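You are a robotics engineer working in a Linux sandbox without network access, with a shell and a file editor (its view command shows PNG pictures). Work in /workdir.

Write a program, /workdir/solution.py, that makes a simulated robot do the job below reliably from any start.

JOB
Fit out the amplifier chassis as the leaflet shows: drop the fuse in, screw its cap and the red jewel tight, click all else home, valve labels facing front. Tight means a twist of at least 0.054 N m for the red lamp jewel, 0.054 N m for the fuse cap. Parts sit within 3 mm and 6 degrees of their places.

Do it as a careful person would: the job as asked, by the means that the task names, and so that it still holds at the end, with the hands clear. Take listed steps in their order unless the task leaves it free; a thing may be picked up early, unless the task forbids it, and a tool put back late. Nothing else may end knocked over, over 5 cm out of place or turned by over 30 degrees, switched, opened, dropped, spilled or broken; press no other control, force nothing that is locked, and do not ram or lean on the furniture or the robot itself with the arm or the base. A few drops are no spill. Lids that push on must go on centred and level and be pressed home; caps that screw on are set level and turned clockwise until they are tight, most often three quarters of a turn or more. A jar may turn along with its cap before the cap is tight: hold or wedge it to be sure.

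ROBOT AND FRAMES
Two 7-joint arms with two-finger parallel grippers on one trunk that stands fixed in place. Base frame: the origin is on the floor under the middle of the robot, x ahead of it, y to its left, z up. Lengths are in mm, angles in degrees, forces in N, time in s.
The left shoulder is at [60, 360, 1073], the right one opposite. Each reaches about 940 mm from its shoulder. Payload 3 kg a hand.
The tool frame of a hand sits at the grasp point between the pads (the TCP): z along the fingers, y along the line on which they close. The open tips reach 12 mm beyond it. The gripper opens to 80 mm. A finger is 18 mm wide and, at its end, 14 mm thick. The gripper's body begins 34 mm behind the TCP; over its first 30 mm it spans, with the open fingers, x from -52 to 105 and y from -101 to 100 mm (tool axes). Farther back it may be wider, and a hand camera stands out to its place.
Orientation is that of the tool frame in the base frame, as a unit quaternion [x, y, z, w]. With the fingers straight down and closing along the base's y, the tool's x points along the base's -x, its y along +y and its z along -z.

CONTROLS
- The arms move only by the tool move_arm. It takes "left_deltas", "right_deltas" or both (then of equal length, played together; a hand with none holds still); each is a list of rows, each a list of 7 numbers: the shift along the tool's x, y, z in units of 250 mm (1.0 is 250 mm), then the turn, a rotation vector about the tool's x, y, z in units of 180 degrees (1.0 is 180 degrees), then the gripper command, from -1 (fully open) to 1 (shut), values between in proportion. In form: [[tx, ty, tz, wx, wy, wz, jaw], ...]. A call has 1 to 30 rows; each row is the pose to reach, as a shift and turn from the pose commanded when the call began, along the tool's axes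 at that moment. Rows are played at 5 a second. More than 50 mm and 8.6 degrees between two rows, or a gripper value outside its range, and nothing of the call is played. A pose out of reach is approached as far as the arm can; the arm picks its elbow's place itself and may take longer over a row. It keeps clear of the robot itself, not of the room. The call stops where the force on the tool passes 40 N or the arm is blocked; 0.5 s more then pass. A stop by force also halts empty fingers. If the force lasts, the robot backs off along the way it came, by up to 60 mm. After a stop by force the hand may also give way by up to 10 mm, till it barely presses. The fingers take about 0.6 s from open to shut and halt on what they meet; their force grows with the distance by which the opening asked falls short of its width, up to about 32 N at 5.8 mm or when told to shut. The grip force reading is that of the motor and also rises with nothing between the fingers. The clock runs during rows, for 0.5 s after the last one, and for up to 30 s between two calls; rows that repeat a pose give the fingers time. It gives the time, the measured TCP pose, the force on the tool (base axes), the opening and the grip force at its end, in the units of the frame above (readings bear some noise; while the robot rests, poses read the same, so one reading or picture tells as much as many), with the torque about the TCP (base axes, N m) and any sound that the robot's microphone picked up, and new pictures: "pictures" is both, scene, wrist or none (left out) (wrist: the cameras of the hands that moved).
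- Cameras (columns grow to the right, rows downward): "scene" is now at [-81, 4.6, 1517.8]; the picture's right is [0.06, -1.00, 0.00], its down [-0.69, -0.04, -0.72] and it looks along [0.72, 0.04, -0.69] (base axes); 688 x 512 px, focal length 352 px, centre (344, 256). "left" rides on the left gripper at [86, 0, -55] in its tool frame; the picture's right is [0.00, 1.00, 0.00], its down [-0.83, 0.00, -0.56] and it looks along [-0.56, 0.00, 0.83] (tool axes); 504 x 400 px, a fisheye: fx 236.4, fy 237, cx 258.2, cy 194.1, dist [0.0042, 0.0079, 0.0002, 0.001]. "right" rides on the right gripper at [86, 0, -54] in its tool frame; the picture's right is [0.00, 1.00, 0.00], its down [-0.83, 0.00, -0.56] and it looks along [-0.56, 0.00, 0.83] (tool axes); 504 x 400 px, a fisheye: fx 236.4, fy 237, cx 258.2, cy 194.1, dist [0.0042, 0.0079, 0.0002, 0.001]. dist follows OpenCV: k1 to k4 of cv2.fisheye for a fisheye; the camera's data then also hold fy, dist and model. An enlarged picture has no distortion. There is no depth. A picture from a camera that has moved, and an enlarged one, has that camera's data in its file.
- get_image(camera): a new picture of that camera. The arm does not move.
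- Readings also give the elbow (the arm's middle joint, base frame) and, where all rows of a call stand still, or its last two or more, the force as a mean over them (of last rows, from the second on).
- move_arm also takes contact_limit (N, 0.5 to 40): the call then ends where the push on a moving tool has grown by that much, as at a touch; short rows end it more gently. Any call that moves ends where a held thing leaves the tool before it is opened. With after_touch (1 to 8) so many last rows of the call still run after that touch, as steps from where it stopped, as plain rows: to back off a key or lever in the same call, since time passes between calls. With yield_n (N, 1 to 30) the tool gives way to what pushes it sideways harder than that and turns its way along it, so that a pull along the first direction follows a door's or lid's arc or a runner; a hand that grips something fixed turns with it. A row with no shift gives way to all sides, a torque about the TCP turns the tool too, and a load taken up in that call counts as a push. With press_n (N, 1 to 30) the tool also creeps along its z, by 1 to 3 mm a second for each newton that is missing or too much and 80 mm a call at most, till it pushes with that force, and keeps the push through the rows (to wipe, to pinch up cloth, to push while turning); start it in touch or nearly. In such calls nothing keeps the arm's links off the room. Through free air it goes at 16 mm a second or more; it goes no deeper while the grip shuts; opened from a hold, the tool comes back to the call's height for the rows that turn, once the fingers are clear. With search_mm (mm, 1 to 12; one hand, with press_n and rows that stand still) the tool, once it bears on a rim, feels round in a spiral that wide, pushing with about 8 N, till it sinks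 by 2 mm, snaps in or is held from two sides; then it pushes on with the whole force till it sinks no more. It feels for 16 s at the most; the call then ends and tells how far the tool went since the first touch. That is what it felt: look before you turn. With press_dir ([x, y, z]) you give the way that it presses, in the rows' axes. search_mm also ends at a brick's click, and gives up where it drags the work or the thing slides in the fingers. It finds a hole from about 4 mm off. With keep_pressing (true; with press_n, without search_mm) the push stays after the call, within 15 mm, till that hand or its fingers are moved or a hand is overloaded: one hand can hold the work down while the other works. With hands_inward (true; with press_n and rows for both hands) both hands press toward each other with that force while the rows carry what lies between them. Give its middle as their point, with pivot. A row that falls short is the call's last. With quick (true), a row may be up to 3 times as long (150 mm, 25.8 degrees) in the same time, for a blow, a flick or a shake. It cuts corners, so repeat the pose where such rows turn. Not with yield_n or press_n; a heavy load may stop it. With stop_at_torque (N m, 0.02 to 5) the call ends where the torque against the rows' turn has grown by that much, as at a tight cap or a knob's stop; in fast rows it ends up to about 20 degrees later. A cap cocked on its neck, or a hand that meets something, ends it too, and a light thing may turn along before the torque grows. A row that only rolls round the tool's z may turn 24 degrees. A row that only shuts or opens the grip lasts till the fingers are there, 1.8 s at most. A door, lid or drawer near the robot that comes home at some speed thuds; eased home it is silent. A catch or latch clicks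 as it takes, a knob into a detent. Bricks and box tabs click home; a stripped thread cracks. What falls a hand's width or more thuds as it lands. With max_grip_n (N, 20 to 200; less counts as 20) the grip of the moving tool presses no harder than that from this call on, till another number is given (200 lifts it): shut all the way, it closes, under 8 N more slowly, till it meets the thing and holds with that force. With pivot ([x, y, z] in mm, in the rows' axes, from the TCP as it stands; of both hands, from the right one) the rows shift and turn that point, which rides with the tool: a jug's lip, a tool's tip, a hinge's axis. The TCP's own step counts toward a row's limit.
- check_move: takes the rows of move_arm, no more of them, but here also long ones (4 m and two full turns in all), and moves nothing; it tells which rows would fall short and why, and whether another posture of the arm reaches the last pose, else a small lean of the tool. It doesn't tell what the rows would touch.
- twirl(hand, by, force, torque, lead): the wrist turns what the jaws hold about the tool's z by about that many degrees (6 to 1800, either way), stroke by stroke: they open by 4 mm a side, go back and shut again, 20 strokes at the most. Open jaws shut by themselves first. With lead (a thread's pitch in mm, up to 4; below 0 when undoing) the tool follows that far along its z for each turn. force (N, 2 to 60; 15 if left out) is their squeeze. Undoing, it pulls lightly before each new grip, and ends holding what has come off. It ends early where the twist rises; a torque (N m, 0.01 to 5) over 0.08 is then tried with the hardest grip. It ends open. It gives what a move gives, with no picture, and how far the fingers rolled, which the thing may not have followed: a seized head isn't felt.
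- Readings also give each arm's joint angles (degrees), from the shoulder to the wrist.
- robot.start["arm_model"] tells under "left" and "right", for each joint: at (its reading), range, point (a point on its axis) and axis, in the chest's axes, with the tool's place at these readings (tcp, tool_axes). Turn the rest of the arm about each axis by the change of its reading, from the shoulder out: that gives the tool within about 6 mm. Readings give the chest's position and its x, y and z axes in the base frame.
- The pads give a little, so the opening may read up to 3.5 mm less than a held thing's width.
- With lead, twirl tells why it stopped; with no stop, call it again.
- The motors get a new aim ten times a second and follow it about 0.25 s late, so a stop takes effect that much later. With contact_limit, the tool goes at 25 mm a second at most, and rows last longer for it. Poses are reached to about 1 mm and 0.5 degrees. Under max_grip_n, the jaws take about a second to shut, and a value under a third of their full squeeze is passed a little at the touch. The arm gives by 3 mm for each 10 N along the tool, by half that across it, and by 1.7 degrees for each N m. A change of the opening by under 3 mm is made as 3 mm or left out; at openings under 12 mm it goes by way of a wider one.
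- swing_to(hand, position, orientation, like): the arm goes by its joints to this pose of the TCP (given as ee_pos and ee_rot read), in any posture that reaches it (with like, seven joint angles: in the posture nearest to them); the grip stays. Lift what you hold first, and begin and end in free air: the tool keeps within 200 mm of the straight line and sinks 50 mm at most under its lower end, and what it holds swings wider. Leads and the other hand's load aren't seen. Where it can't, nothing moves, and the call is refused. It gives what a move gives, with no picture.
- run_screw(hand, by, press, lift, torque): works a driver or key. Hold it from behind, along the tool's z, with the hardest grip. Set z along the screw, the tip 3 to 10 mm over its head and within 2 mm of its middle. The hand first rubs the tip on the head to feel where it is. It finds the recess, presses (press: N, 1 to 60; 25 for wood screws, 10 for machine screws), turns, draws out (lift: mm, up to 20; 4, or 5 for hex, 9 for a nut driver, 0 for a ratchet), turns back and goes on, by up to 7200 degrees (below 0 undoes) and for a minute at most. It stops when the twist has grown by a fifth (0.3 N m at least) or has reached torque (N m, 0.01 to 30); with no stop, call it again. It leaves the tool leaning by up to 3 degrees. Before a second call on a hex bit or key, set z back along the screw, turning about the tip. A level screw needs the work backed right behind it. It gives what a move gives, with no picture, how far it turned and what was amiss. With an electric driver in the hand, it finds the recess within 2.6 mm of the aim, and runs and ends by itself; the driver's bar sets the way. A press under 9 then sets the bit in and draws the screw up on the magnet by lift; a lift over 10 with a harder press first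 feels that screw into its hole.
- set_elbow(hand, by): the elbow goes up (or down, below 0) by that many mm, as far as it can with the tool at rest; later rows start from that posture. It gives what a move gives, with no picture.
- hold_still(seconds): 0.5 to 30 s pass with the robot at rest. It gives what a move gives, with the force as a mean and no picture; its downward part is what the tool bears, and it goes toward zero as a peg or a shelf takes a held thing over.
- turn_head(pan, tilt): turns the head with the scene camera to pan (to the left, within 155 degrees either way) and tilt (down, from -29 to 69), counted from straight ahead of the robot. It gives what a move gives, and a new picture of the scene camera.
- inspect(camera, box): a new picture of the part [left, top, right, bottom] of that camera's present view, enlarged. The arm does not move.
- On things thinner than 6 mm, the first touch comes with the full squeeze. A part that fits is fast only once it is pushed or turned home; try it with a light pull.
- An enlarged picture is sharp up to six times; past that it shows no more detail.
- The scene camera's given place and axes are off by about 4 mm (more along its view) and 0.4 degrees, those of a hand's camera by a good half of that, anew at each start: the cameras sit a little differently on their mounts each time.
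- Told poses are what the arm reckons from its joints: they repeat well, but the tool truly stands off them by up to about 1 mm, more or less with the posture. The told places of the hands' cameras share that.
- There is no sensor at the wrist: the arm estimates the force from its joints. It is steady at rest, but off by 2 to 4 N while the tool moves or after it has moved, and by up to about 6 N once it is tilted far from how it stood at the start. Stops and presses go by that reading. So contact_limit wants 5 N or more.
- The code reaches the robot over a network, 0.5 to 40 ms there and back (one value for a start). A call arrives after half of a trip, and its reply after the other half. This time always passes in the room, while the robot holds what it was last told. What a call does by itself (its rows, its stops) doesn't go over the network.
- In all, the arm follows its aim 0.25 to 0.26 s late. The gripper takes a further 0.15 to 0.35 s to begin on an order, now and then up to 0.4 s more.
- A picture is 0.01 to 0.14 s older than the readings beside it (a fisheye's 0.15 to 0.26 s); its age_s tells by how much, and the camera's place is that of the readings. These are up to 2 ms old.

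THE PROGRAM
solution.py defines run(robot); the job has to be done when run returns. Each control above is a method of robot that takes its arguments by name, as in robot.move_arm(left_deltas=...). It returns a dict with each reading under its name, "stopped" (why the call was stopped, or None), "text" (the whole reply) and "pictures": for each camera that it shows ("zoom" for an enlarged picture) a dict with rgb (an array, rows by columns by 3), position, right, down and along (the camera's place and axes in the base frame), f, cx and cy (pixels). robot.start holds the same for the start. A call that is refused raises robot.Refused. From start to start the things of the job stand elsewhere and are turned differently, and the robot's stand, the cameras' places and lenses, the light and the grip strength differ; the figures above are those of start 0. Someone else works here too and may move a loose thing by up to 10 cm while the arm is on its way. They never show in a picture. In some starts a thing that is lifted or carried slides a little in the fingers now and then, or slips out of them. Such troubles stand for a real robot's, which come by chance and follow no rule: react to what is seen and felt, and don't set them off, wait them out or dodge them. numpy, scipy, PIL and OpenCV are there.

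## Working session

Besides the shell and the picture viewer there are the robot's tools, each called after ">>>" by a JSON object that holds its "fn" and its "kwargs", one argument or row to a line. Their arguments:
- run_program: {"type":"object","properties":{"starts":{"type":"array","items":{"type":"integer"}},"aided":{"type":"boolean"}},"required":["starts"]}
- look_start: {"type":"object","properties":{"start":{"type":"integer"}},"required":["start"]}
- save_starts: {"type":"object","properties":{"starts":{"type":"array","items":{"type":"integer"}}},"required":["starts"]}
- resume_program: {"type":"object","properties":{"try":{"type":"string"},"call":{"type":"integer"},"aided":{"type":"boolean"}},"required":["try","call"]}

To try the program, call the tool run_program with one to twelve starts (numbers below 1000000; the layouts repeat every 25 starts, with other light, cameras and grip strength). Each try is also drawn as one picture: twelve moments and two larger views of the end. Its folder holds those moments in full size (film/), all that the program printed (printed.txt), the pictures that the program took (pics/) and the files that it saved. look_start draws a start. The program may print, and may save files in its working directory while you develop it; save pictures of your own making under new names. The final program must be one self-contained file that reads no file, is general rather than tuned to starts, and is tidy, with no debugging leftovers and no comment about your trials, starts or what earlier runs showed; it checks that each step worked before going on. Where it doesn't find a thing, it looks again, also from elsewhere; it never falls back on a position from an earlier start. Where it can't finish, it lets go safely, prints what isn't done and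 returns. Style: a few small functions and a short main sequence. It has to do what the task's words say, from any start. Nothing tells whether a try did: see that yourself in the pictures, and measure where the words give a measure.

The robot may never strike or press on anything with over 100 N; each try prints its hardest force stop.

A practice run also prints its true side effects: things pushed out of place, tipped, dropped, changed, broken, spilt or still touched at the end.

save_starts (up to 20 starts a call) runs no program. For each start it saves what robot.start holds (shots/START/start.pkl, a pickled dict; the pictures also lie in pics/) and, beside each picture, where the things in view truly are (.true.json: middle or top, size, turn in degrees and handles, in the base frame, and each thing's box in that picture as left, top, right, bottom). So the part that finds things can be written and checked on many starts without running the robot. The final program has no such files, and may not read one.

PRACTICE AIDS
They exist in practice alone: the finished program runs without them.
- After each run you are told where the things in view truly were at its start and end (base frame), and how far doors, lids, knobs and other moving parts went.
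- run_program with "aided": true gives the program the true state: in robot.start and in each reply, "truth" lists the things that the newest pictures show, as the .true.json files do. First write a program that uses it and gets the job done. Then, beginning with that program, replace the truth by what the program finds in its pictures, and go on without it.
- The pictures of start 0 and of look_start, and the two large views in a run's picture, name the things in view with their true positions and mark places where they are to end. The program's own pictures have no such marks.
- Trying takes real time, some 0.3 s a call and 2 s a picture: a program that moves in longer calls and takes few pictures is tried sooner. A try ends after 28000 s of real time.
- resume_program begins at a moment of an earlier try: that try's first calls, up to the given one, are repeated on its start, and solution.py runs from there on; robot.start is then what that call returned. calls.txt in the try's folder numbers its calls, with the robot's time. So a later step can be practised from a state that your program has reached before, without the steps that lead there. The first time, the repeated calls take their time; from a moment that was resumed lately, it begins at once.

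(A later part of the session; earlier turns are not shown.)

View /workdir/runs/022_start5/film.png

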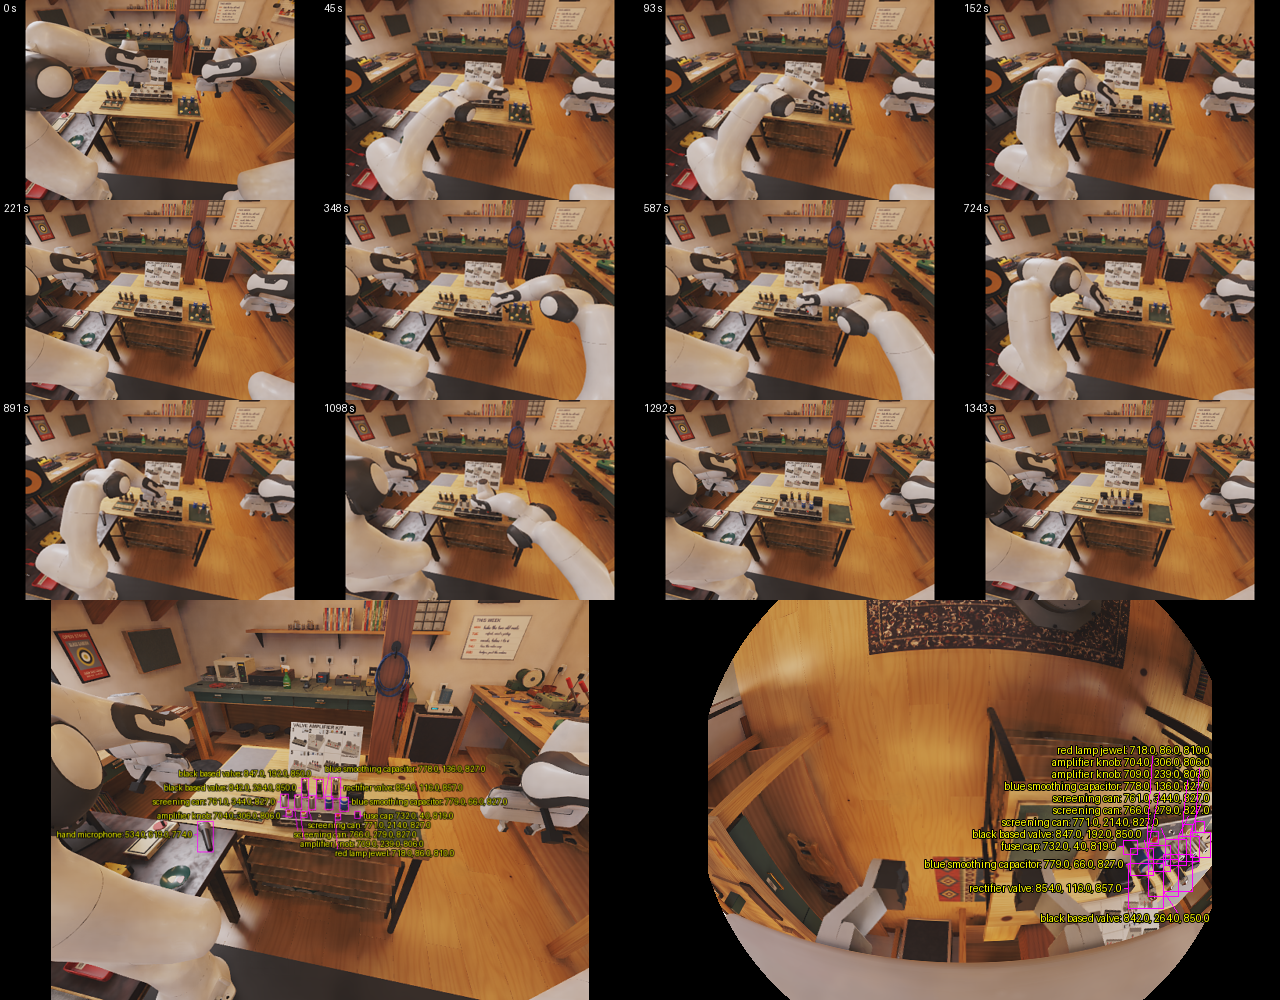

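```bash
cd /workdir; ls; wc -l src/*.py dev/tail.py; cat src/a_core.py src/b_view.py
```

```text
__pycache__
dev
notes.txt
old
pics
runs
shots
solution.py
src
start0
  169 src/a_core.py
  111 src/b_view.py
   62 src/c_fit.py
  104 src/c_shapes.py
  115 src/d_hand.py
  194 src/e_find.py
  340 src/f_job.py
   51 dev/tail.py
 1146 total
"""Fits out the valve amplifier chassis. Lengths are in mm, angles in degrees, forces in N."""
from collections import Counter
from contextlib import suppress
from dataclasses import dataclass
from functools import cached_property
from itertools import cycle, pairwise

import cv2
import numpy as np
from scipy.optimize import least_squares
from scipy.spatial.transform import Rotation

UP = np.array([0.0, 0.0, 1.0])
LYING = Rotation.from_euler('y', 90, degrees=True)
BENCH = 740.0
FELT = BENCH + 6
RACK = BENCH + 8
TRAY_RIM = BENCH + 12
PLATE = BENCH + 55.5
SHOULDER = {'left': np.array([60.0, 360, 1073]), 'right': np.array([60.0, -360, 1073])}


@dataclass(frozen=True)
class Kind:
    """A sort of part. Heights of its foot are counted from the chassis plate."""
    name: str
    radius: float
    height: float
    depth: float  # of the grasp point under the top
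    width: float  # between the pads
    entry: float  # foot height at which it meets its seat
    home: float  # foot height when fitted
    fit: str
    least: float  # score from which it counts as seen
    valve: bool = False


FUSE = Kind('cartridge fuse', 3, 32, 2, 5.5, 22, -0.5, 'drop', 0.36)
CAP = Kind('fuse cap', 10.5, 24, 1, 20, 31.5, 11.5, 'screw', 0.44)
JEWEL = Kind('red lamp jewel', 11.5, 23.5, 3, 22, 20, 2.5, 'screw', 0.3)
KNOB = Kind('amplifier knob', 13.5, 17, -3.5, 26, 13, 1.5, 'click', 0.41)
SMALL = Kind('small valve', 10.5, 56.5, 18, 20, 15, 0.5, 'click', 0.21, True)
CAN = Kind('screening can', 14.5, 60, 14, 29, 57, 1.5, 'click', 0.32)
CAPACITOR = Kind('blue smoothing capacitor', 17.5, 63.5, 18, 35, 14, 0, 'click', 0.33)
RECTIFIER = Kind('rectifier valve', 22, 121, 18, 38, 14.5, 0.5, 'click', 0.25, True)
BLACK = Kind('black based valve', 16.5, 108.5, 22, 30, 14.5, 0.5, 'click', 0.28, True)

# The leaflet's steps with their seats, from the middle of the plate: x to the back, y to the left.
HOLDER, TONE = (-68, -168), (-72, 68)
STEPS = [(FUSE, HOLDER), (CAP, HOLDER), (JEWEL, (-75, -85)), (KNOB, TONE), (KNOB, (-72, 135)),
         *[(kind, (-12, y)) for kind in (SMALL, CAN) for y in (38, 103, 168)],
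         (CAPACITOR, (-12, -40)), (CAPACITOR, (-16, -110)),
         (RECTIFIER, (62, -66)), (BLACK, (62, 10)), (BLACK, (62, 82))]
STAGE = (-26, -170)

# Solids on the chassis as (x, y, half length, half width, rounding, top): plate, transformers, switch, seats.
SOLIDS = [(0, 0, 105, 210, 0, 0), (69, 167, 25, 35, 0, 61), (63, -160, 31, 42, 0, 72), (-72, -5, 0, 0, 7, 24),
          *[(*seat, 0, 0, kind.radius + 3, kind.entry) for kind, seat in STEPS if kind not in (CAP, CAN)]]
TRAY_SOLIDS = [(0, 0, 114, 97, 0, FELT - TRAY_RIM), *[(x, 0, 0, 97, 3, 0) for x in (-114, 114)],
               *[(0, y, 114, 0, 3, 0) for y in (-97, 97)]]

# Marks printed on the plate: a red triangle before each valve socket, a ring of dots round each knob.
TRIANGLES = np.array([(-32.65, 165.45), (-32.65, 101.45), (-32.65, 37.4), (35.4, 80.75), (35.4, 9.8), (35.4, -65.1)])
DOTS = np.array([(-69.9 + 18.15 * np.cos(a), y + 18.15 * np.sin(a))
                 for y in (133, 67) for a in np.radians(np.linspace(-131.25, 131.25, 11))])
MARKS = np.c_[np.r_[TRIANGLES, DOTS], np.zeros(28)]


class Trouble(Exception):
    """A step did not go as it should."""


# ---------------------------------------------------------------- geometry

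def spin(degrees):
    return Rotation.from_euler('z', degrees, degrees=True)


def heading(v):
    return np.degrees(np.arctan2(v[1], v[0]))


def attitude(twist, lean=0, toward=None):
    """Fingers down, turned about the vertical by twist, their tips leaning toward a heading."""
    toward = twist if toward is None else toward
    return Rotation.from_euler('ZYZ', [toward, 180 - lean, toward - twist], degrees=True)


class Pose:
    def __init__(self, p=(0, 0, 0), R=Rotation.identity()):
        self.p, self.R = np.array(p, float), R

    def at(self, *points):
        return self.p + np.asarray(points if len(points) == 3 else points[0]) @ self.R.as_matrix().T

    def __mul__(self, other):
        return Pose(self.at(other.p), self.R * other.R)

    def __add__(self, shift):
        return Pose(self.p + shift, self.R)

    def inv(self):
        return Pose(-self.R.inv().apply(self.p), self.R.inv())

    def share(self, part):
        return Pose(self.p * part, Rotation.from_rotvec(self.R.as_rotvec() * part))

    def raised(self, z):
        return self + max(z - self.p[2], 0) * UP

    @property
    def axis(self):
        return self.R.apply(UP)

    @property
    def yaw(self):
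        return heading(self.R.apply([1, 0, 0]))


def nudge(x):
    return Pose(x[:3], Rotation.from_rotvec(x[3:6], degrees=True))


@dataclass(eq=False)
class Part:
    """One part. Its pose sits at the middle of its foot, with a valve's label toward -x."""
    kind: Kind
    pose: Pose

    @property
    def top(self):
        return self.pose.at(0, 0, self.kind.height)

    @property
    def middle(self):
        return self.pose.at(0, 0, self.kind.height / 2)

    @property
    def lying(self):
        return self.pose.axis[2] < 0.5

    @property
    def solid(self):
        run = self.top - self.pose.p
        top = max(self.top[2], self.pose.p[2]) + self.kind.radius * np.hypot(*self.pose.axis[:2])
        return (*self.middle[:2], np.hypot(*run[:2]) / 2, 0, self.kind.radius, top, heading(run))


def grid(*spans):
    """Points that fill a box, given as (low, high, count) for each axis."""
    return np.stack(np.meshgrid(*[np.linspace(*span) for span in spans]), -1).reshape(-1, len(spans))


def gripper_points(opening):
    """Points on the fingers, the body, the camera and the wrist, in the tool's frame."""
    finger = np.r_[grid((-9, 9, 4), (0, 14, 3), (12, -10, 2)), grid((-10, 10, 4), (20, 26, 2), (-30, -30, 1))]
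    finger = finger + [0, opening / 2, 0]
    return np.r_[finger, finger * [1, -1, 1], grid((-24, 24, 5), (-101, 101, 21), (-34, -34, 1)),
                 grid((-32, 32, 2), (-101, 101, 21), (-48, -48, 1)), grid((-52, -36, 3), (-18, 18, 4), (-35, -35, 1)),
                 grid((68, 105, 4), (-18, 18, 4), (-37, -65, 2)), grid((-55, 55, 8), (-55, 55, 8), (-95, -95, 1))]


def clearance(points, solids):
    """The least gap between the points and solids of (x, y, half length, half width, rounding, top, yaw)."""
    x, y, length, width, rounding, top, yaw = np.transpose(solids)
    local = ((points[:, :2] @ [1, 1j])[:, None] - x - 1j * y) * np.exp(-1j * np.radians(yaw))
    along, across = abs(local.real) - length, abs(local.imag) - width
    beside = np.hypot(np.maximum(along, 0), np.maximum(across, 0)) + np.minimum(np.maximum(along, across), 0)
    return np.maximum(beside - rounding, points[:, 2:] - top).min()


# ---------------------------------------------------------------- seeing

class View:
    def __init__(self, picture, place=None, fix=None):
        self.rgb = picture['rgb'].astype(np.float32)
        self.f, self.centre = picture['f'], np.array([picture['cx'], picture['cy']])
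        self.dist = picture.get('dist')
        axes = np.array([picture[k] for k in ('right', 'down', 'along')]).T
        self.told = Pose(picture['position'] if place is None else place, Rotation.from_matrix(axes))
        self.pose = self.told * fix if fix else self.told
        self.blurs, self.spreads = {}, {}

    def pixels(self, points, pose=None):
        pose = pose or self.pose
        d = (np.asarray(points) - pose.p) @ pose.R.as_matrix()
        if self.dist is None:
            return self.centre + self.f * d[..., :2] / np.maximum(d[..., 2:], 1e-3)
        r = np.linalg.norm(d[..., :2], axis=-1, keepdims=True) + 1e-9
        return self.centre + self.f * np.arctan2(r, d[..., 2:]) * d[..., :2] / r

    @cached_property
    def edges(self):
        """Edge strength as a vector whose angle is twice that of the edge's normal."""
        smooth = cv2.GaussianBlur(np.log(self.rgb + 25), (0, 0), 1.1)
        slope = cv2.Sobel(smooth, -1, 1, 0) + 1j * cv2.Sobel(smooth, -1, 0, 1)
        around = cv2.GaussianBlur((abs(slope) ** 2).sum(2), (0, 0), 3)
        strength = (slope ** 2).sum(2) / (around + 0.03) / 3
        return np.float32(np.dstack([strength.real, strength.imag]))

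    def blurred(self, sigma):
        sigma = 2 ** (round(np.log2(max(sigma, 0.5)) * 2) / 2)
        if sigma not in self.blurs:
            self.blurs[sigma] = cv2.GaussianBlur(self.edges, (0, 0), sigma) * float(np.hypot(1, sigma / 1.3))
        return self.blurs[sigma]

    def scale(self, point):
        return self.f / np.linalg.norm(point - self.pose.p)

    def paints(self, reach):
        """How much black, red and blue there is within some pixels, from 0 to 1."""
        size = 2 * int(reach) + 1
        if size not in self.spreads:
            red, green, blue = cv2.split(np.log(cv2.GaussianBlur(self.rgb, (0, 0), 0.8) + 10))
            cast = np.clip(np.median(red - green), 0.22, 0.4)
            amounts = np.dstack([(4.7 - red) / 0.3, (red - green) / cast - 1.4, (blue - red) / 0.2]) * [1, 2, 1]
            self.spreads[size] = cv2.dilate(np.clip(amounts, 0, 1), np.ones((size, size)))
        return self.spreads[size]

    def plan(self, centre, half, scale):
        steps = np.arange(-half, half, 1 / scale)
        corners = np.array([(-1, -1, 0), (1, -1, 0), (1, 1, 0), (-1, 1, 0)]) * 10.0
        warp = cv2.getPerspectiveTransform(np.float32((corners[:, :2] + half) * scale),
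                                           np.float32(self.pixels(centre + corners)))
        return cv2.warpPerspective(self.rgb, warp, (len(steps),) * 2, flags=cv2.INTER_LINEAR | cv2.WARP_INVERSE_MAP,
                                   borderMode=cv2.BORDER_REPLICATE)


def sample(image, pixels):
    return cv2.remap(image, np.float32(pixels), None, cv2.INTER_LINEAR)


def spots(value, reach, least, areas, scale):
    size = int(reach * scale) | 1
    rise = cv2.morphologyEx(cv2.GaussianBlur(value, (0, 0), 0.3 * scale), cv2.MORPH_TOPHAT, np.ones((size, size)))
    peak = cv2.dilate(rise, np.ones((size, size)))
    mask = (rise > peak / 2) & (peak > least)
    _, _, stats, centres = cv2.connectedComponentsWithStats(mask.astype(np.uint8))
    w, h, area = (stats[:, 2:] / [scale, scale, scale ** 2]).T
    return centres[(area > areas[0]) & (area < areas[1]) & (np.maximum(w / h, h / w) < 1.5)] / scale


def find_marks(view, guess, half=330, scale=3):
    plan = view.plan(guess.p, half, scale)
    red, green = plan[..., 0], plan[..., 1]
    origin = guess.p[:2] - half
    seen = [origin + spots((red - green) / (red + green + 20), 12, 0.15, (17, 42), scale),
            origin + spots(np.log(plan.mean(2) + 10), 5, 0.35, (1.5, 9), scale)]
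    seen = [s @ [1, 1j] for s in seen]
    model = MARKS[:, :2] @ [1, 1j]

    def match(shift, turn, within):
        pairs = []
        for k, m in enumerate(shift + turn * model):
            near = seen[k >= len(TRIANGLES)]
            if len(near) and abs(near - m).min() < within:
                pairs.append((k, near[abs(near - m).argmin()]))
        return pairs

    facing = np.exp(1j * np.radians(heading(guess.R.apply([1, 0, 0]))))
    tries = [(complex(*guess.p[:2]), facing)]
    for a in seen[0]:
        for b in seen[0]:
            for i in range(len(TRIANGLES)):
                for j in range(i):
                    turn = (a - b) / (model[i] - model[j])
                    if abs(abs(turn) - 1) < 0.04 and abs(np.angle(turn / facing)) < 0.7:
                        turn /= abs(turn)
                        tries.append(((a + b - turn * (model[i] + model[j])) / 2, turn))
    pairs = max((match(*t, 2.5) for t in tries), key=lambda pairs: sum(4 if k < 6 else 1 for k, _ in pairs))
    for within in (2.0, 1.2, None):
        if sum(4 if k < 6 else 1 for k, _ in pairs) < 12:
            return None
        index, points = map(np.array, zip(*pairs))
        turn = np.exp(1j * np.angle(np.vdot(model[index] - model[index].mean(), points - points.mean())))
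        shift = points.mean() - turn * model[index].mean()
        if within:
            pairs = match(shift, turn, within)
    pose = Pose([shift.real, shift.imag, PLATE], spin(np.angle(turn, deg=True)))
    return pose, MARKS[index], view.pixels(np.c_[points.real, points.imag, np.full(len(points), PLATE)])
```

```bash
cd /workdir; cat src/c_shapes.py src/c_fit.py src/d_hand.py
```

```text
# ---------------------------------------------------------------- what things look like

PAINTS = 'krb'  # black, red, blue; g is glass, and any other letter a bare surface


@dataclass(eq=False)
class Shape:
    """An edge is (point, direction, the normals of its two sides, whether it shows as a line).
    A patch is (point, normal, index of its paint)."""
    edges: np.ndarray
    patches: np.ndarray

    def __add__(self, other):
        return Shape(np.r_[self.edges, other.edges], np.r_[self.patches, other.patches])


def rows(*columns):
    """Joins vectors and, last, a number into rows."""
    *vectors, number = columns
    vectors = [v.reshape(-1, 3) for v in np.broadcast_arrays(*vectors)]
    return np.c_[np.hstack(vectors), np.full(len(vectors[0]), number)]


def lathe(paints, *profile, y=0, arc=(0, 360)):
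    """A round body from its profile of (radius, height), with a letter for the paint of each stretch."""
    step = 10 if profile[0][0] > 2.5 else 30
    angles = np.arange(*arc, step) + step / 2

    def ring(radius, height, turn=0):
        return spin(angles[:, None] + turn).apply([radius, 0, height])

    profile = np.array(profile, float)
    runs = np.diff(profile, axis=0)
    normals = runs[[0, *range(len(runs)), -1], ::-1] * [1, -1]
    edges, patches = [], [np.empty((0, 7))]
    for k, (corner, below, above) in enumerate(zip(profile, 'g' + paints, paints + 'g')):
        if corner[0]:
            sides = ring(*normals[k]), ring(*normals[k + 1])
            edges.append(rows(ring(*corner) + [0, y, 0], ring(1, 0, 90), *sides, below != above))
    for corner, run, normal, paint in zip(profile, runs, normals[1:], paints):
        count = int(np.hypot(*run) / 2.5) + 1
        for share in (np.arange(count) + 0.5) / count:
            points = ring(*(corner + share * run)) + [0, y, 0]
            edges.append(rows(points, ring(*run), ring(*normal, -step / 2), ring(*normal, step / 2), False))
            if paint in PAINTS:
                patches.append(rows(points, ring(*normal), PAINTS.index(paint))[::3])
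    return Shape(np.vstack(edges), np.vstack(patches))


def strokes(*corners, normal=UP, step=2.5):
    """Lines drawn through corners on a face."""
    edges = [rows(np.linspace(a, b, int(np.linalg.norm(b - a) / step) + 3)[1:-1], b - a, normal, normal, True)
             for a, b in pairwise(np.array(corners, float))]
    return Shape(np.vstack(edges), np.empty((0, 7)))


def frame(near, far, y, z, step=2.5):
    return strokes((far, y, z), (near, y, z), (near, -y, z), (far, -y, z), (far, y, z), step=step)


def label(radius, low, high):
    shape = lathe('m', (radius, low), (radius, high), arc=(130, 230))
    shape.patches = rows(grid((-radius, -radius, 1), (-4, 4, 3), (low + 6, high - 6, 2)), [-1, 0, 0], PAINTS.index('r'))
    for side in spin([[132], [228]]).apply([1, 0, 0]):
        shape += strokes(radius * side + low * UP, radius * side + high * UP, normal=side, step=1)
    return shape


def screws(apart, height):
    return lathe('m', (2.3, height), (0, height), y=apart) + lathe('m', (2.3, height), (0, height), y=-apart)


BODIES = {
    FUSE: lathe('gmmn', (2.8, 12), (2.8, 25.4), (2.8, 31.3), (2.2, 31.9), (0, 31.9)),
    CAP: lathe('kkm', (10.4, 0.5), (10.3, 22.8), (8.9, 24.3), (0, 24.3)),
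    JEWEL: lathe('mnrrr', (11.6, 0.5), (10.8, 14.6), (9.7, 16.7), (8.2, 19.9), (4.7, 23.5), (0, 24.5)),
    KNOB: lathe('mnm', (13.3, 0), (13.1, 16), (9.6, 17.4), (0, 17.4)),
    CAN: lathe('mnm', (14.8, 1), (13.3, 59.6), (5.8, 59.8), (0, 59.8)),
    CAPACITOR: lathe('bmbbbm', (17.5, 1.5), (17.5, 46), (17.5, 51), (17.5, 60.7), (16.3, 63.3), (13.4, 63.3), (0, 63.3)),
    SMALL: lathe('g', (10.6, 14), (10.2, 40)) + lathe('mn', (8.4, 39.8), (8.6, 50.7), (0, 55)),
    RECTIFIER: (lathe('m', (15.2, 13), (15.9, 38.3)) + lathe('nm', (14, 48.5), (12.7, 92.5), (0, 92.5))
                + lathe('gggg', (17, 45), (19.2, 63.5), (22, 76.1), (20.8, 85.7), (17.1, 100.3))
                + lathe('mn', (14.5, 112.3), (9.1, 121.6), (0, 124.5))),
    BLACK: (lathe('m', (15.7, 14.7), (16.8, 33.7)) + lathe('g', (15, 39.7), (14.4, 94))
            + lathe('g', (10.3, 50.4), (10.1, 82.7)) + lathe('m', (13.3, 92.6), (0, 92.6))
            + lathe('m', (11.8, 104.4), (0, 109)))}
SHAPES = BODIES | {SMALL: BODIES[SMALL] + label(10.5, 21.2, 37.3),
                   RECTIFIER: BODIES[RECTIFIER] + label(16.5, 17.6, 33.2),
                   BLACK: BODIES[BLACK] + label(16.5, 16, 31.6)}
SKIRT = lathe('gm', (15.3, 2), (12.6, 2.5), (12, 15.3)) + lathe('m', (12, 15.3), (11.4, 15.3)) + screws(18.4, 1.4)
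OCTAL = lathe('mn', (16.1, 3), (16.1, 15), (4.5, 15)) + lathe('m', (18.3, 2.7), (18.2, 2.7)) + screws(21.9, 1.6)
SEATS = {
    FUSE: lathe('mn', (6.6, 12), (6.3, 21.6), (4.8, 21.6)) + lathe('gm', (10.5, 0), (10.5, 11.8), (10.4, 11.8)),
    JEWEL: (lathe('m', (11.3, 1.5), (11.2, 1.5)) + lathe('mn', (7, 2.2), (7.1, 8.6), (4.5, 9.2))
            + lathe('gm', (4.4, 9.2), (3, 15.7), (0, 16))),
    KNOB: lathe('ggm', (2.9, 2), (2.9, 12), (2, 13), (0, 13)),
    SMALL: SKIRT, CAN: SKIRT, RECTIFIER: OCTAL, BLACK: OCTAL,
    CAPACITOR: lathe('mn', (20.5, 0.4), (19.9, 14.4), (19.2, 14.4)) + screws(23.9, 1)}
SEATS[CAP] = SEATS[FUSE] + lathe('mn', (2.8, 31), (2.2, 31.5), (0, 31.5))
BLOCK = frame(-12, 12, 12, 12) + lathe('m', (3.7, 12), (3.6, 12))
TRAY = frame(-111.5, 111.5, 94, 0, 6) + frame(-117.5, 117.5, 100, 0, 6)
CHASSIS = frame(-105, 105, 210, 0, 6) + frame(-98, -45, 200, 0, 6)


def facing(normals, points, eye):
    """The cosine at which faces are seen."""
    sight = eye - points
    return (normals * sight).sum(1) / np.linalg.norm(normals, axis=1) / np.linalg.norm(sight, axis=1)


def outline(view, shape, pose):
    """The edges of a posed shape that show in a view: their points, and their normals in the picture."""
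    points, directions, one, other = np.split(shape.edges[:, :12], 4, axis=1)
    eye = pose.inv().at(view.pose.p)
    one, other = facing(one, points, eye), facing(other, points, eye)
    shown = (one * other < 0) | (shape.edges[:, 12] > 0) & (np.maximum(one, other) > 0.1)
    points, directions = points[shown], directions[shown]
    run = (view.pixels(pose.at(points + directions / 100)) - view.pixels(pose.at(points))) @ [1j, -1]
    return pose.at(points), run / abs(run)


def agreement(view, shape, pose, nudges, blur):
    """How well a shape's edges and paints agree with the picture after each of some nudges of its pose."""
    def pixels(points):
        return view.pixels(points + nudges[:, None, :3] + np.cross(np.radians(nudges[:, None, 3:]), points - pose.p))

    points, normals = outline(view, shape, pose)
    edges = sample(view.blurred(blur * view.scale(pose.p)), pixels(points))
    scores = (edges * np.c_[(normals ** 2).real, (normals ** 2).imag]).sum(2).mean(1)
    points, normals, paints = np.split(shape.patches, [3, 6], axis=1)
    shown = facing(normals, points, pose.inv().at(view.pose.p)) > 0.15
    if not shown.any():
        return scores * (0.7 if len(shown) else 1)
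    amounts = sample(view.paints(2.5 * view.scale(pose.p)), pixels(pose.at(points[shown])))
    return scores * np.clip(0.4 + (amounts * (paints[shown] == [0, 1, 2])).sum(2).mean(1), 0, 1)


def refine(view, shape, pose, freedoms, first=1.6):
    """Fits a pose along some freedoms (rows of a nudge) in ever finer steps, and gives its score."""
    steps = grid(*[(-2, 2, 5)] * len(freedoms)) @ freedoms
    for size in first * 0.5 ** np.arange(np.log2(first / 0.1)):
        scores = agreement(view, shape, pose, steps * size, size / 2)
        best = steps[scores.argmax()] * size
        pose = Pose(pose.p + best[:3], nudge(best).R * pose.R)
    return scores.max(), pose


def search(view, shape, pose, tiles=(0, 0), step=2.5):
    """Slides a shape over its level, so many tiles to each side. Gives each tile's (score, pose), best first."""
    tile = np.c_[grid(*[(-7.5 * step, 7.5 * step, 16)] * 2), np.zeros((256, 4))]
    found = []
    for shift in grid(*[(-n, n, 2 * n + 1) for n in (*tiles, 0)]) * 16 * step:
        scores = agreement(view, shape, pose + shift, tile, step / 2)
        found.append((scores.max(), pose + shift + tile[scores.argmax(), :3]))
    return sorted(found, key=score_of, reverse=True)


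def score_of(found):
    return found[0]


def level(turn_rate=0):
    """The freedoms of a thing that rests on a level: x, y and, at so many degrees a step, a turn."""
    return np.diag([1, 1, 0, 0, 0, turn_rate])[[0, 1, 5] if turn_rate else [0, 1]]


# ---------------------------------------------------------------- one arm

class Hand:
    def __init__(self, robot, side):
        self.robot, self.side = robot, side
        self.lens = View(robot.get_image(camera=side)['pictures'][side])
        self.reply = robot.hold_still(seconds=0.5)
        self.mount = self.pose.inv() * self.lens.told
        self.fix = Pose()
        self.opening = 80.0
        self.load = None  # the held part, posed in the tool's frame
        self.origin = None  # where it was picked up
        self.snapped = False

    def read(self, name):
        return np.array(self.reply[f'{self.side}_{name}'], float)

    @property
    def pose(self):
        return Pose(self.read('ee_pos'), Rotation.from_quat(self.read('ee_rot')))

    def play(self, steps, **options):
        """Plays one call, and tells whether it stopped early at a touch that was asked for."""
        rows = [[*(s.p / 250), *(s.R.as_rotvec() / np.pi), 1 - self.opening / 40] for s in steps]
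        self.reply = self.robot.move_arm(**{f'{self.side}_deltas': np.array(rows).tolist()}, **options)
        self.snapped |= 'snap' in self.reply['text']
        stopped = self.reply['stopped']
        if stopped and (not options or 'left the tool' in stopped):
            raise Trouble(stopped)
        return bool(stopped)

    def move(self, goal, pace=40, rest=0, **options):
        """Goes straight to a pose, by at most pace in a row."""
        for _ in range(8):
            way = self.pose.inv() * goal
            length = np.linalg.norm(way.p)
            count = int(max(length / pace, np.degrees(way.R.magnitude()) / 8)) + 1
            shares = [k / count for k in range(1, min(count, 26) + 1) if length * k / count < 245]
            last = len(shares) == count
            touched = self.play([way.share(s) for s in shares + [1] * (rest * last)], **options)
            if touched or last:
                return touched
        raise Trouble(f'the {self.side} hand does not get to its goal')

    def settle(self, goal, pace=40):
        for _ in range(3):
            self.move(goal, pace, rest=2)
            miss = self.pose.inv() * goal
            if np.linalg.norm(miss.p) < 0.5 and miss.R.magnitude() < 0.006:
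                return
        if np.linalg.norm(miss.p) > 3:
            raise Trouble(f'the {self.side} hand falls short of its goal')

    def lower(self, goal):
        """Goes gently to a pose, where nothing should be in the way."""
        if self.move(goal, 5, contact_limit=10):
            raise Trouble(f'something is in the way of the {self.side} hand')
        self.settle(goal)

    def press(self, force, **options):
        """Pushes straight down."""
        self.play([Pose()] * 10, press_n=force, press_dir=list(self.pose.R.inv().apply(-UP)), **options)

    def grip(self, opening):
        self.opening = float(np.clip(opening, 0, 80))
        self.play([Pose()] * 3)
        return self.read('opening')

    def outline(self):
        if not self.load:
            return gripper_points(self.opening)
        r = self.load.kind.radius
        hull = self.load.pose.at(grid((-r, r, 3), (-r, r, 3), (0, self.load.kind.height, 3)))
        return np.r_[gripper_points(self.load.kind.width), hull]

    def travel(self, goal, solids):
        """Goes to a pose by way of the lowest line that clears the solids."""
        outline = self.outline()
        for height in np.arange(BENCH, BENCH + 400, 12):
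            start, end = self.pose.raised(height), goal.raised(height)
            way = start.inv() * end
            shares = np.linspace(0, 1, int(np.linalg.norm(way.p) / 15 + way.R.magnitude() * 8) + 2)
            if all(clearance((start * way.share(s)).at(outline), solids) > 14 for s in shares):
                break
        if start.p[2] > self.pose.p[2] + 1:
            self.move(start)
        if end.p[2] > goal.p[2] + 1:
            self.move(end)
        self.settle(goal)

    def look(self, point, width):
        """An enlarged picture of what lies round a point."""
        camera = self.pose * self.mount
        half = np.clip(self.lens.f * width / 2 / np.linalg.norm(point - camera.p), 42, 150)
        u, v = np.clip(self.lens.pixels(point, camera), half, np.array(self.lens.rgb.shape[1::-1]) - half)
        reply = self.robot.inspect(camera=self.side, box=[int(c) for c in (u - half, v - half, u + half, v + half)])
        return View(reply['pictures']['zoom'], camera.p, self.fix)

    def bearing(self, point):
        return heading(point - SHOULDER[self.side])

    def reaches(self, pose):
        """Whether the wrist is within the arm's length there."""
        arm = pose.p - 207 * pose.axis - SHOULDER[self.side]
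        return np.hypot(arm @ pose.axis, np.linalg.norm(np.cross(arm, pose.axis)) - 88) < 706

    def least_lean(self, point, twist):
        poses = {lean: Pose(point, attitude(twist, lean, self.bearing(point))) for lean in range(50)}
        return next((lean for lean, pose in poses.items() if self.reaches(pose) and self.reaches(pose + 35 * UP)), 50)

    def reaching(self, point, twist):
        """The most upright pose with its grasp point there."""
        return Pose(point, attitude(twist, self.least_lean(point, twist), self.bearing(point)))
```

```bash
cd /workdir; cat src/e_find.py
```

```text
# ---------------------------------------------------------------- the bench and what is known of it

class Head:
    def __init__(self, robot):
        self.robot, self.whole = robot, None
        self.error = np.zeros(3)  # of the camera's told place

    def view(self, picture):
        return View(picture, picture['position'] - self.error)

    def turn(self, pan):
        self.whole = self.view(self.robot.turn_head(pan=pan, tilt=38)['pictures']['scene'])

    def look(self, point, length, width, height):
        """An enlarged picture of a box that reaches so far to each side of a point."""
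        corners = self.whole.pixels(point + grid((-length, length, 2), (-width, width, 2), (0, height, 2)))
        box = np.clip([corners.min(0), corners.max(0)], 0, self.whole.rgb.shape[1::-1]).astype(int)
        return self.view(self.robot.inspect(camera='scene', box=box.ravel().tolist())['pictures']['zoom'])


class Bench:
    def __init__(self, robot):
        self.robot, self.head = robot, Head(robot)
        self.hands = self.left, self.right = Hand(robot, 'left'), Hand(robot, 'right')
        self.chassis = self.home = self.tray = None
        self.loose, self.fitted, self.done = [], [], []

    def seat(self, kind, place, height=None):
        return self.chassis * Pose([*place, kind.home if height is None else height])

    def floor(self, kind, point):
        """The height of what a loose part rests on there."""
        for base, size, height in ((self.chassis, (105, 210), PLATE), (self.tray, (114, 97), FELT)):
            if base and (abs(base.inv().at(point)[:2]) < size).all():
                return height
        return RACK if kind.valve else BENCH

    def solids(self, but=None):
        solids = [(0, 0, 9999, 9999, 0, BENCH, 0)]
        for base, table in ((self.chassis, SOLIDS), (self.tray, TRAY_SOLIDS)):
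            solids += [(*base.at(x, y, 0)[:2], *size, base.p[2] + top, base.yaw) for x, y, *size, top in table if base]
        parts = self.loose + [Part(kind, self.seat(kind, place)) for kind, place in self.fitted]
        return np.array(solids + [part.solid for part in parts if part is not but])

    def missing(self):
        """The kinds of the parts that are neither fitted nor found, once for each."""
        have = Counter(kind for kind, _ in self.fitted) + Counter(part.kind for part in self.loose)
        return Counter(kind for kind, _ in STEPS) - have

    def park(self, *hands):
        for hand in hands:
            rest = Pose([450, 600 if hand is self.left else -400, 1080], attitude(0))
            if np.linalg.norm(hand.pose.p - rest.p) > 20:
                hand.travel(rest, self.solids())

    def go(self, hand, pose, but=None):
        self.park(self.right if hand is self.left else self.left)
        hand.travel(pose, self.solids(but))


# ---------------------------------------------------------------- finding things with the head's camera

def find_chassis(bench):
    bench.park(*bench.hands)
    for pan in (10, -5, 25):
        bench.head.turn(pan)
        for _, guess in search(bench.head.whole, CHASSIS, Pose([830, 150, PLATE]), (3, 4), 5)[:4]:
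            score, pose = refine(bench.head.look(guess.p, 130, 235, 0), CHASSIS, guess, level(0.5), 3.2)
            note('scene chassis', score, pose.p, pose.yaw)
            if score > 0.33:
                return pose
    raise Trouble('the chassis is not to be seen')


def find_tray(bench):
    guess = Pose([*bench.home.at(-90, -340, 0)[:2], TRAY_RIM])
    view = bench.head.look(guess.p, 240, 230, 0)
    guesses = [search(view, TRAY, guess * Pose(R=spin(turn)), (1, 1), 5)[0][1] for turn in (-10, 0, 10)]
    score, pose = max((refine(view, TRAY, guess, level(0.6), 3.2) for guess in guesses), key=score_of)
    note('tray', score, pose.p, pose.yaw)
    return pose if score > 0.25 else None


def sightings(view, centre, kind, lying):
    """The likeliest poses of a kind of part round a point, with their scores."""
    if lying:
        shape, freedoms = BODIES[kind], level(60 / kind.height)
        poses = [Pose(centre + kind.radius * UP, spin(turn) * LYING) for turn in range(0, 360, 15)]
    else:
        shape, freedoms = SHAPES[kind] + BLOCK if kind is FUSE else SHAPES[kind], level(kind.valve * 50 / kind.radius)
        poses = [Pose(centre)]
    found = sorted((hit for pose in poses for hit in search(view, shape, pose, (2, 3))), key=score_of, reverse=True)
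    return [refine(view, shape, pose, freedoms) for score, pose in found[:6] if score > kind.least / 2]


def hidden(bench, part):
    """Whether something known already stands in a part's place or in front of its top."""
    sight = bench.head.whole.pose.p - part.top
    ray = part.top + np.arange(0, 200, 4)[:, None] * sight / np.linalg.norm(sight)
    return clearance(np.r_[[part.middle], ray], bench.solids()) < -3


def find_parts(bench, views, lying):
    """Adds the missing parts that show in the views to the loose ones, the clearest first."""
    found = [(score / kind.least, Part(kind, pose)) for kind in bench.missing() for centre, view in views
             for score, pose in sightings(view, centre, kind, lying)]
    for clarity, part in sorted(found, key=score_of, reverse=True):
        rise = bench.floor(part.kind, part.middle) + lying * part.kind.radius - part.pose.p[2]
        sight = bench.head.whole.pose.p - part.middle
        part.pose += sight * rise / sight[2]
        if abs(rise) > 10: continue
        if clarity > 1 and part.kind in bench.missing() and not hidden(bench, part):
            bench.loose.append(part)
            note('   found', part.kind.name, clarity, part.pose.p, part.pose.yaw, lying, error(part))
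        elif clarity > .8 and error(part) is None and not hidden(bench, part): note('   false', part.kind.name, clarity, part.pose.p)


def survey(bench):
    """Finds the chassis, the tray and every part that is not fitted yet."""
    chassis = find_chassis(bench)
    if np.linalg.norm(chassis.p - bench.chassis.p) > 8:
        bench.chassis = chassis
    bench.tray, bench.loose, views = find_tray(bench) or bench.tray, [], []
    cells = [[[*bench.home.at(x, y, 0)[:2], FELT] for x in rows for y in (-420, -140, 140, 420)]
             for rows in ((-230, -30), (-430, 170))]
    for centres in (cells[0], [bench.chassis.at(0, y, 0) for y in (-100, 100)], cells[1]):
        if bench.missing():
            views = [(centre, bench.head.look(centre, 125, 165, 110)) for centre in np.array(centres)]
            for lying in (False,):
                find_parts(bench, views, lying)
    note('survey', len(bench.loose), [k.name for k in bench.missing()])


# ---------------------------------------------------------------- measuring with a hand's camera

def look_at(hand, part):
    return hand.look(part.middle, 70 + 0.6 * part.kind.height)


def locate(bench, hand, part):
    """Takes the exact pose of a loose part."""
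    kind, view = part.kind, look_at(hand, part)
    keep(view, 'pick', hand, part)
    guess = search(view, SHAPES[kind], part.pose)[0][1]
    freedoms, turns = (level(50 / kind.radius), range(-12, 13, 6)) if kind.valve else (level(), [0])
    score, pose = max((refine(view, SHAPES[kind], guess * Pose(R=spin(turn)), freedoms, 0.8) for turn in turns), key=score_of)
    note('located', kind.name, score, pose.p - part.pose.p, pose.yaw - part.pose.yaw, error(Part(kind, pose)))
    if score < kind.least:
        raise Trouble(f'the {kind.name} is not where it was')
    part.pose = pose


def inspect_load(hand):
    """Sees how the held part sits in the fingers: it may be off centre, have slid along its axis or have tipped."""
    kind, pose = hand.load.kind, hand.pose * hand.load.pose
    view, shape = look_at(hand, Part(kind, pose)), SHAPES[kind]
    keep(view, 'held', hand, Part(kind, pose))
    across = hand.pose.R.apply([0, 1, 0])
    x, y, z = np.c_[[np.cross(across, pose.axis), across, pose.axis], np.zeros((3, 3))]
    slides = np.arange(-24, 25)[:, None] * z
    slid = pose + slides[agreement(view, shape, pose, slides, 1).argmax(), :3]
    best = max(refine(view, shape, pose, [x, y], 0.8), refine(view, shape, slid, [z, y], 0.8), key=score_of)
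    tipped = refine(view, shape, best[1], [x, z, np.roll(y, 3) * 57 / kind.height - x / 2])
    score, seen = tipped if tipped[0] > 1.4 * best[0] else best
    note('held', 'SLID' * bool(np.linalg.norm(seen.p - pose.p) > 2.5), score, tipped[0], seen.p - pose.p, error(Part(kind, seen)))
    if score > 0.7 * kind.least:
        hand.load.pose = hand.pose.inv() * seen


def locate_seat(bench, hand, kind, place):
    """The pose of a part in its seat, as this hand's camera sees the seat."""
    foot = bench.seat(kind, place, 0)
    view = hand.look(foot.p + 10 * UP, 90)
    keep(view, 'seat', hand, Part(kind, foot))
    score, seen = refine(view, SEATS[kind], foot, level())
    note('seat', score, seen.p - foot.p)
    if score < 0.19:
        raise Trouble(f'the seat of the {kind.name} is not where it was')
    return seen + kind.home * UP


def standing_proud(hand, kind, seat):
    """By how much a part stands higher than it should in its seat."""
    view = look_at(hand, Part(kind, seat))
    keep(view, 'done', hand, Part(kind, seat))
    shape, (x, y, z) = BODIES[kind], np.eye(6)[:3]
    rises = np.arange(-2, 16)[:, None] * z
    guess = seat + rises[agreement(view, shape, seat, rises, 1).argmax(), :3]
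    across = np.r_[hand.pose.R.apply([0, 1, 0]), 0, 0, 0]
    score, seen = refine(view, shape, guess, [z, across], 0.8)
    note('proud', kind.name, score, seen.p - seat.p, error(Part(kind, seen)))
    return seen.p[2] - seat.p[2] if score > 0.6 * kind.least else np.inf
```

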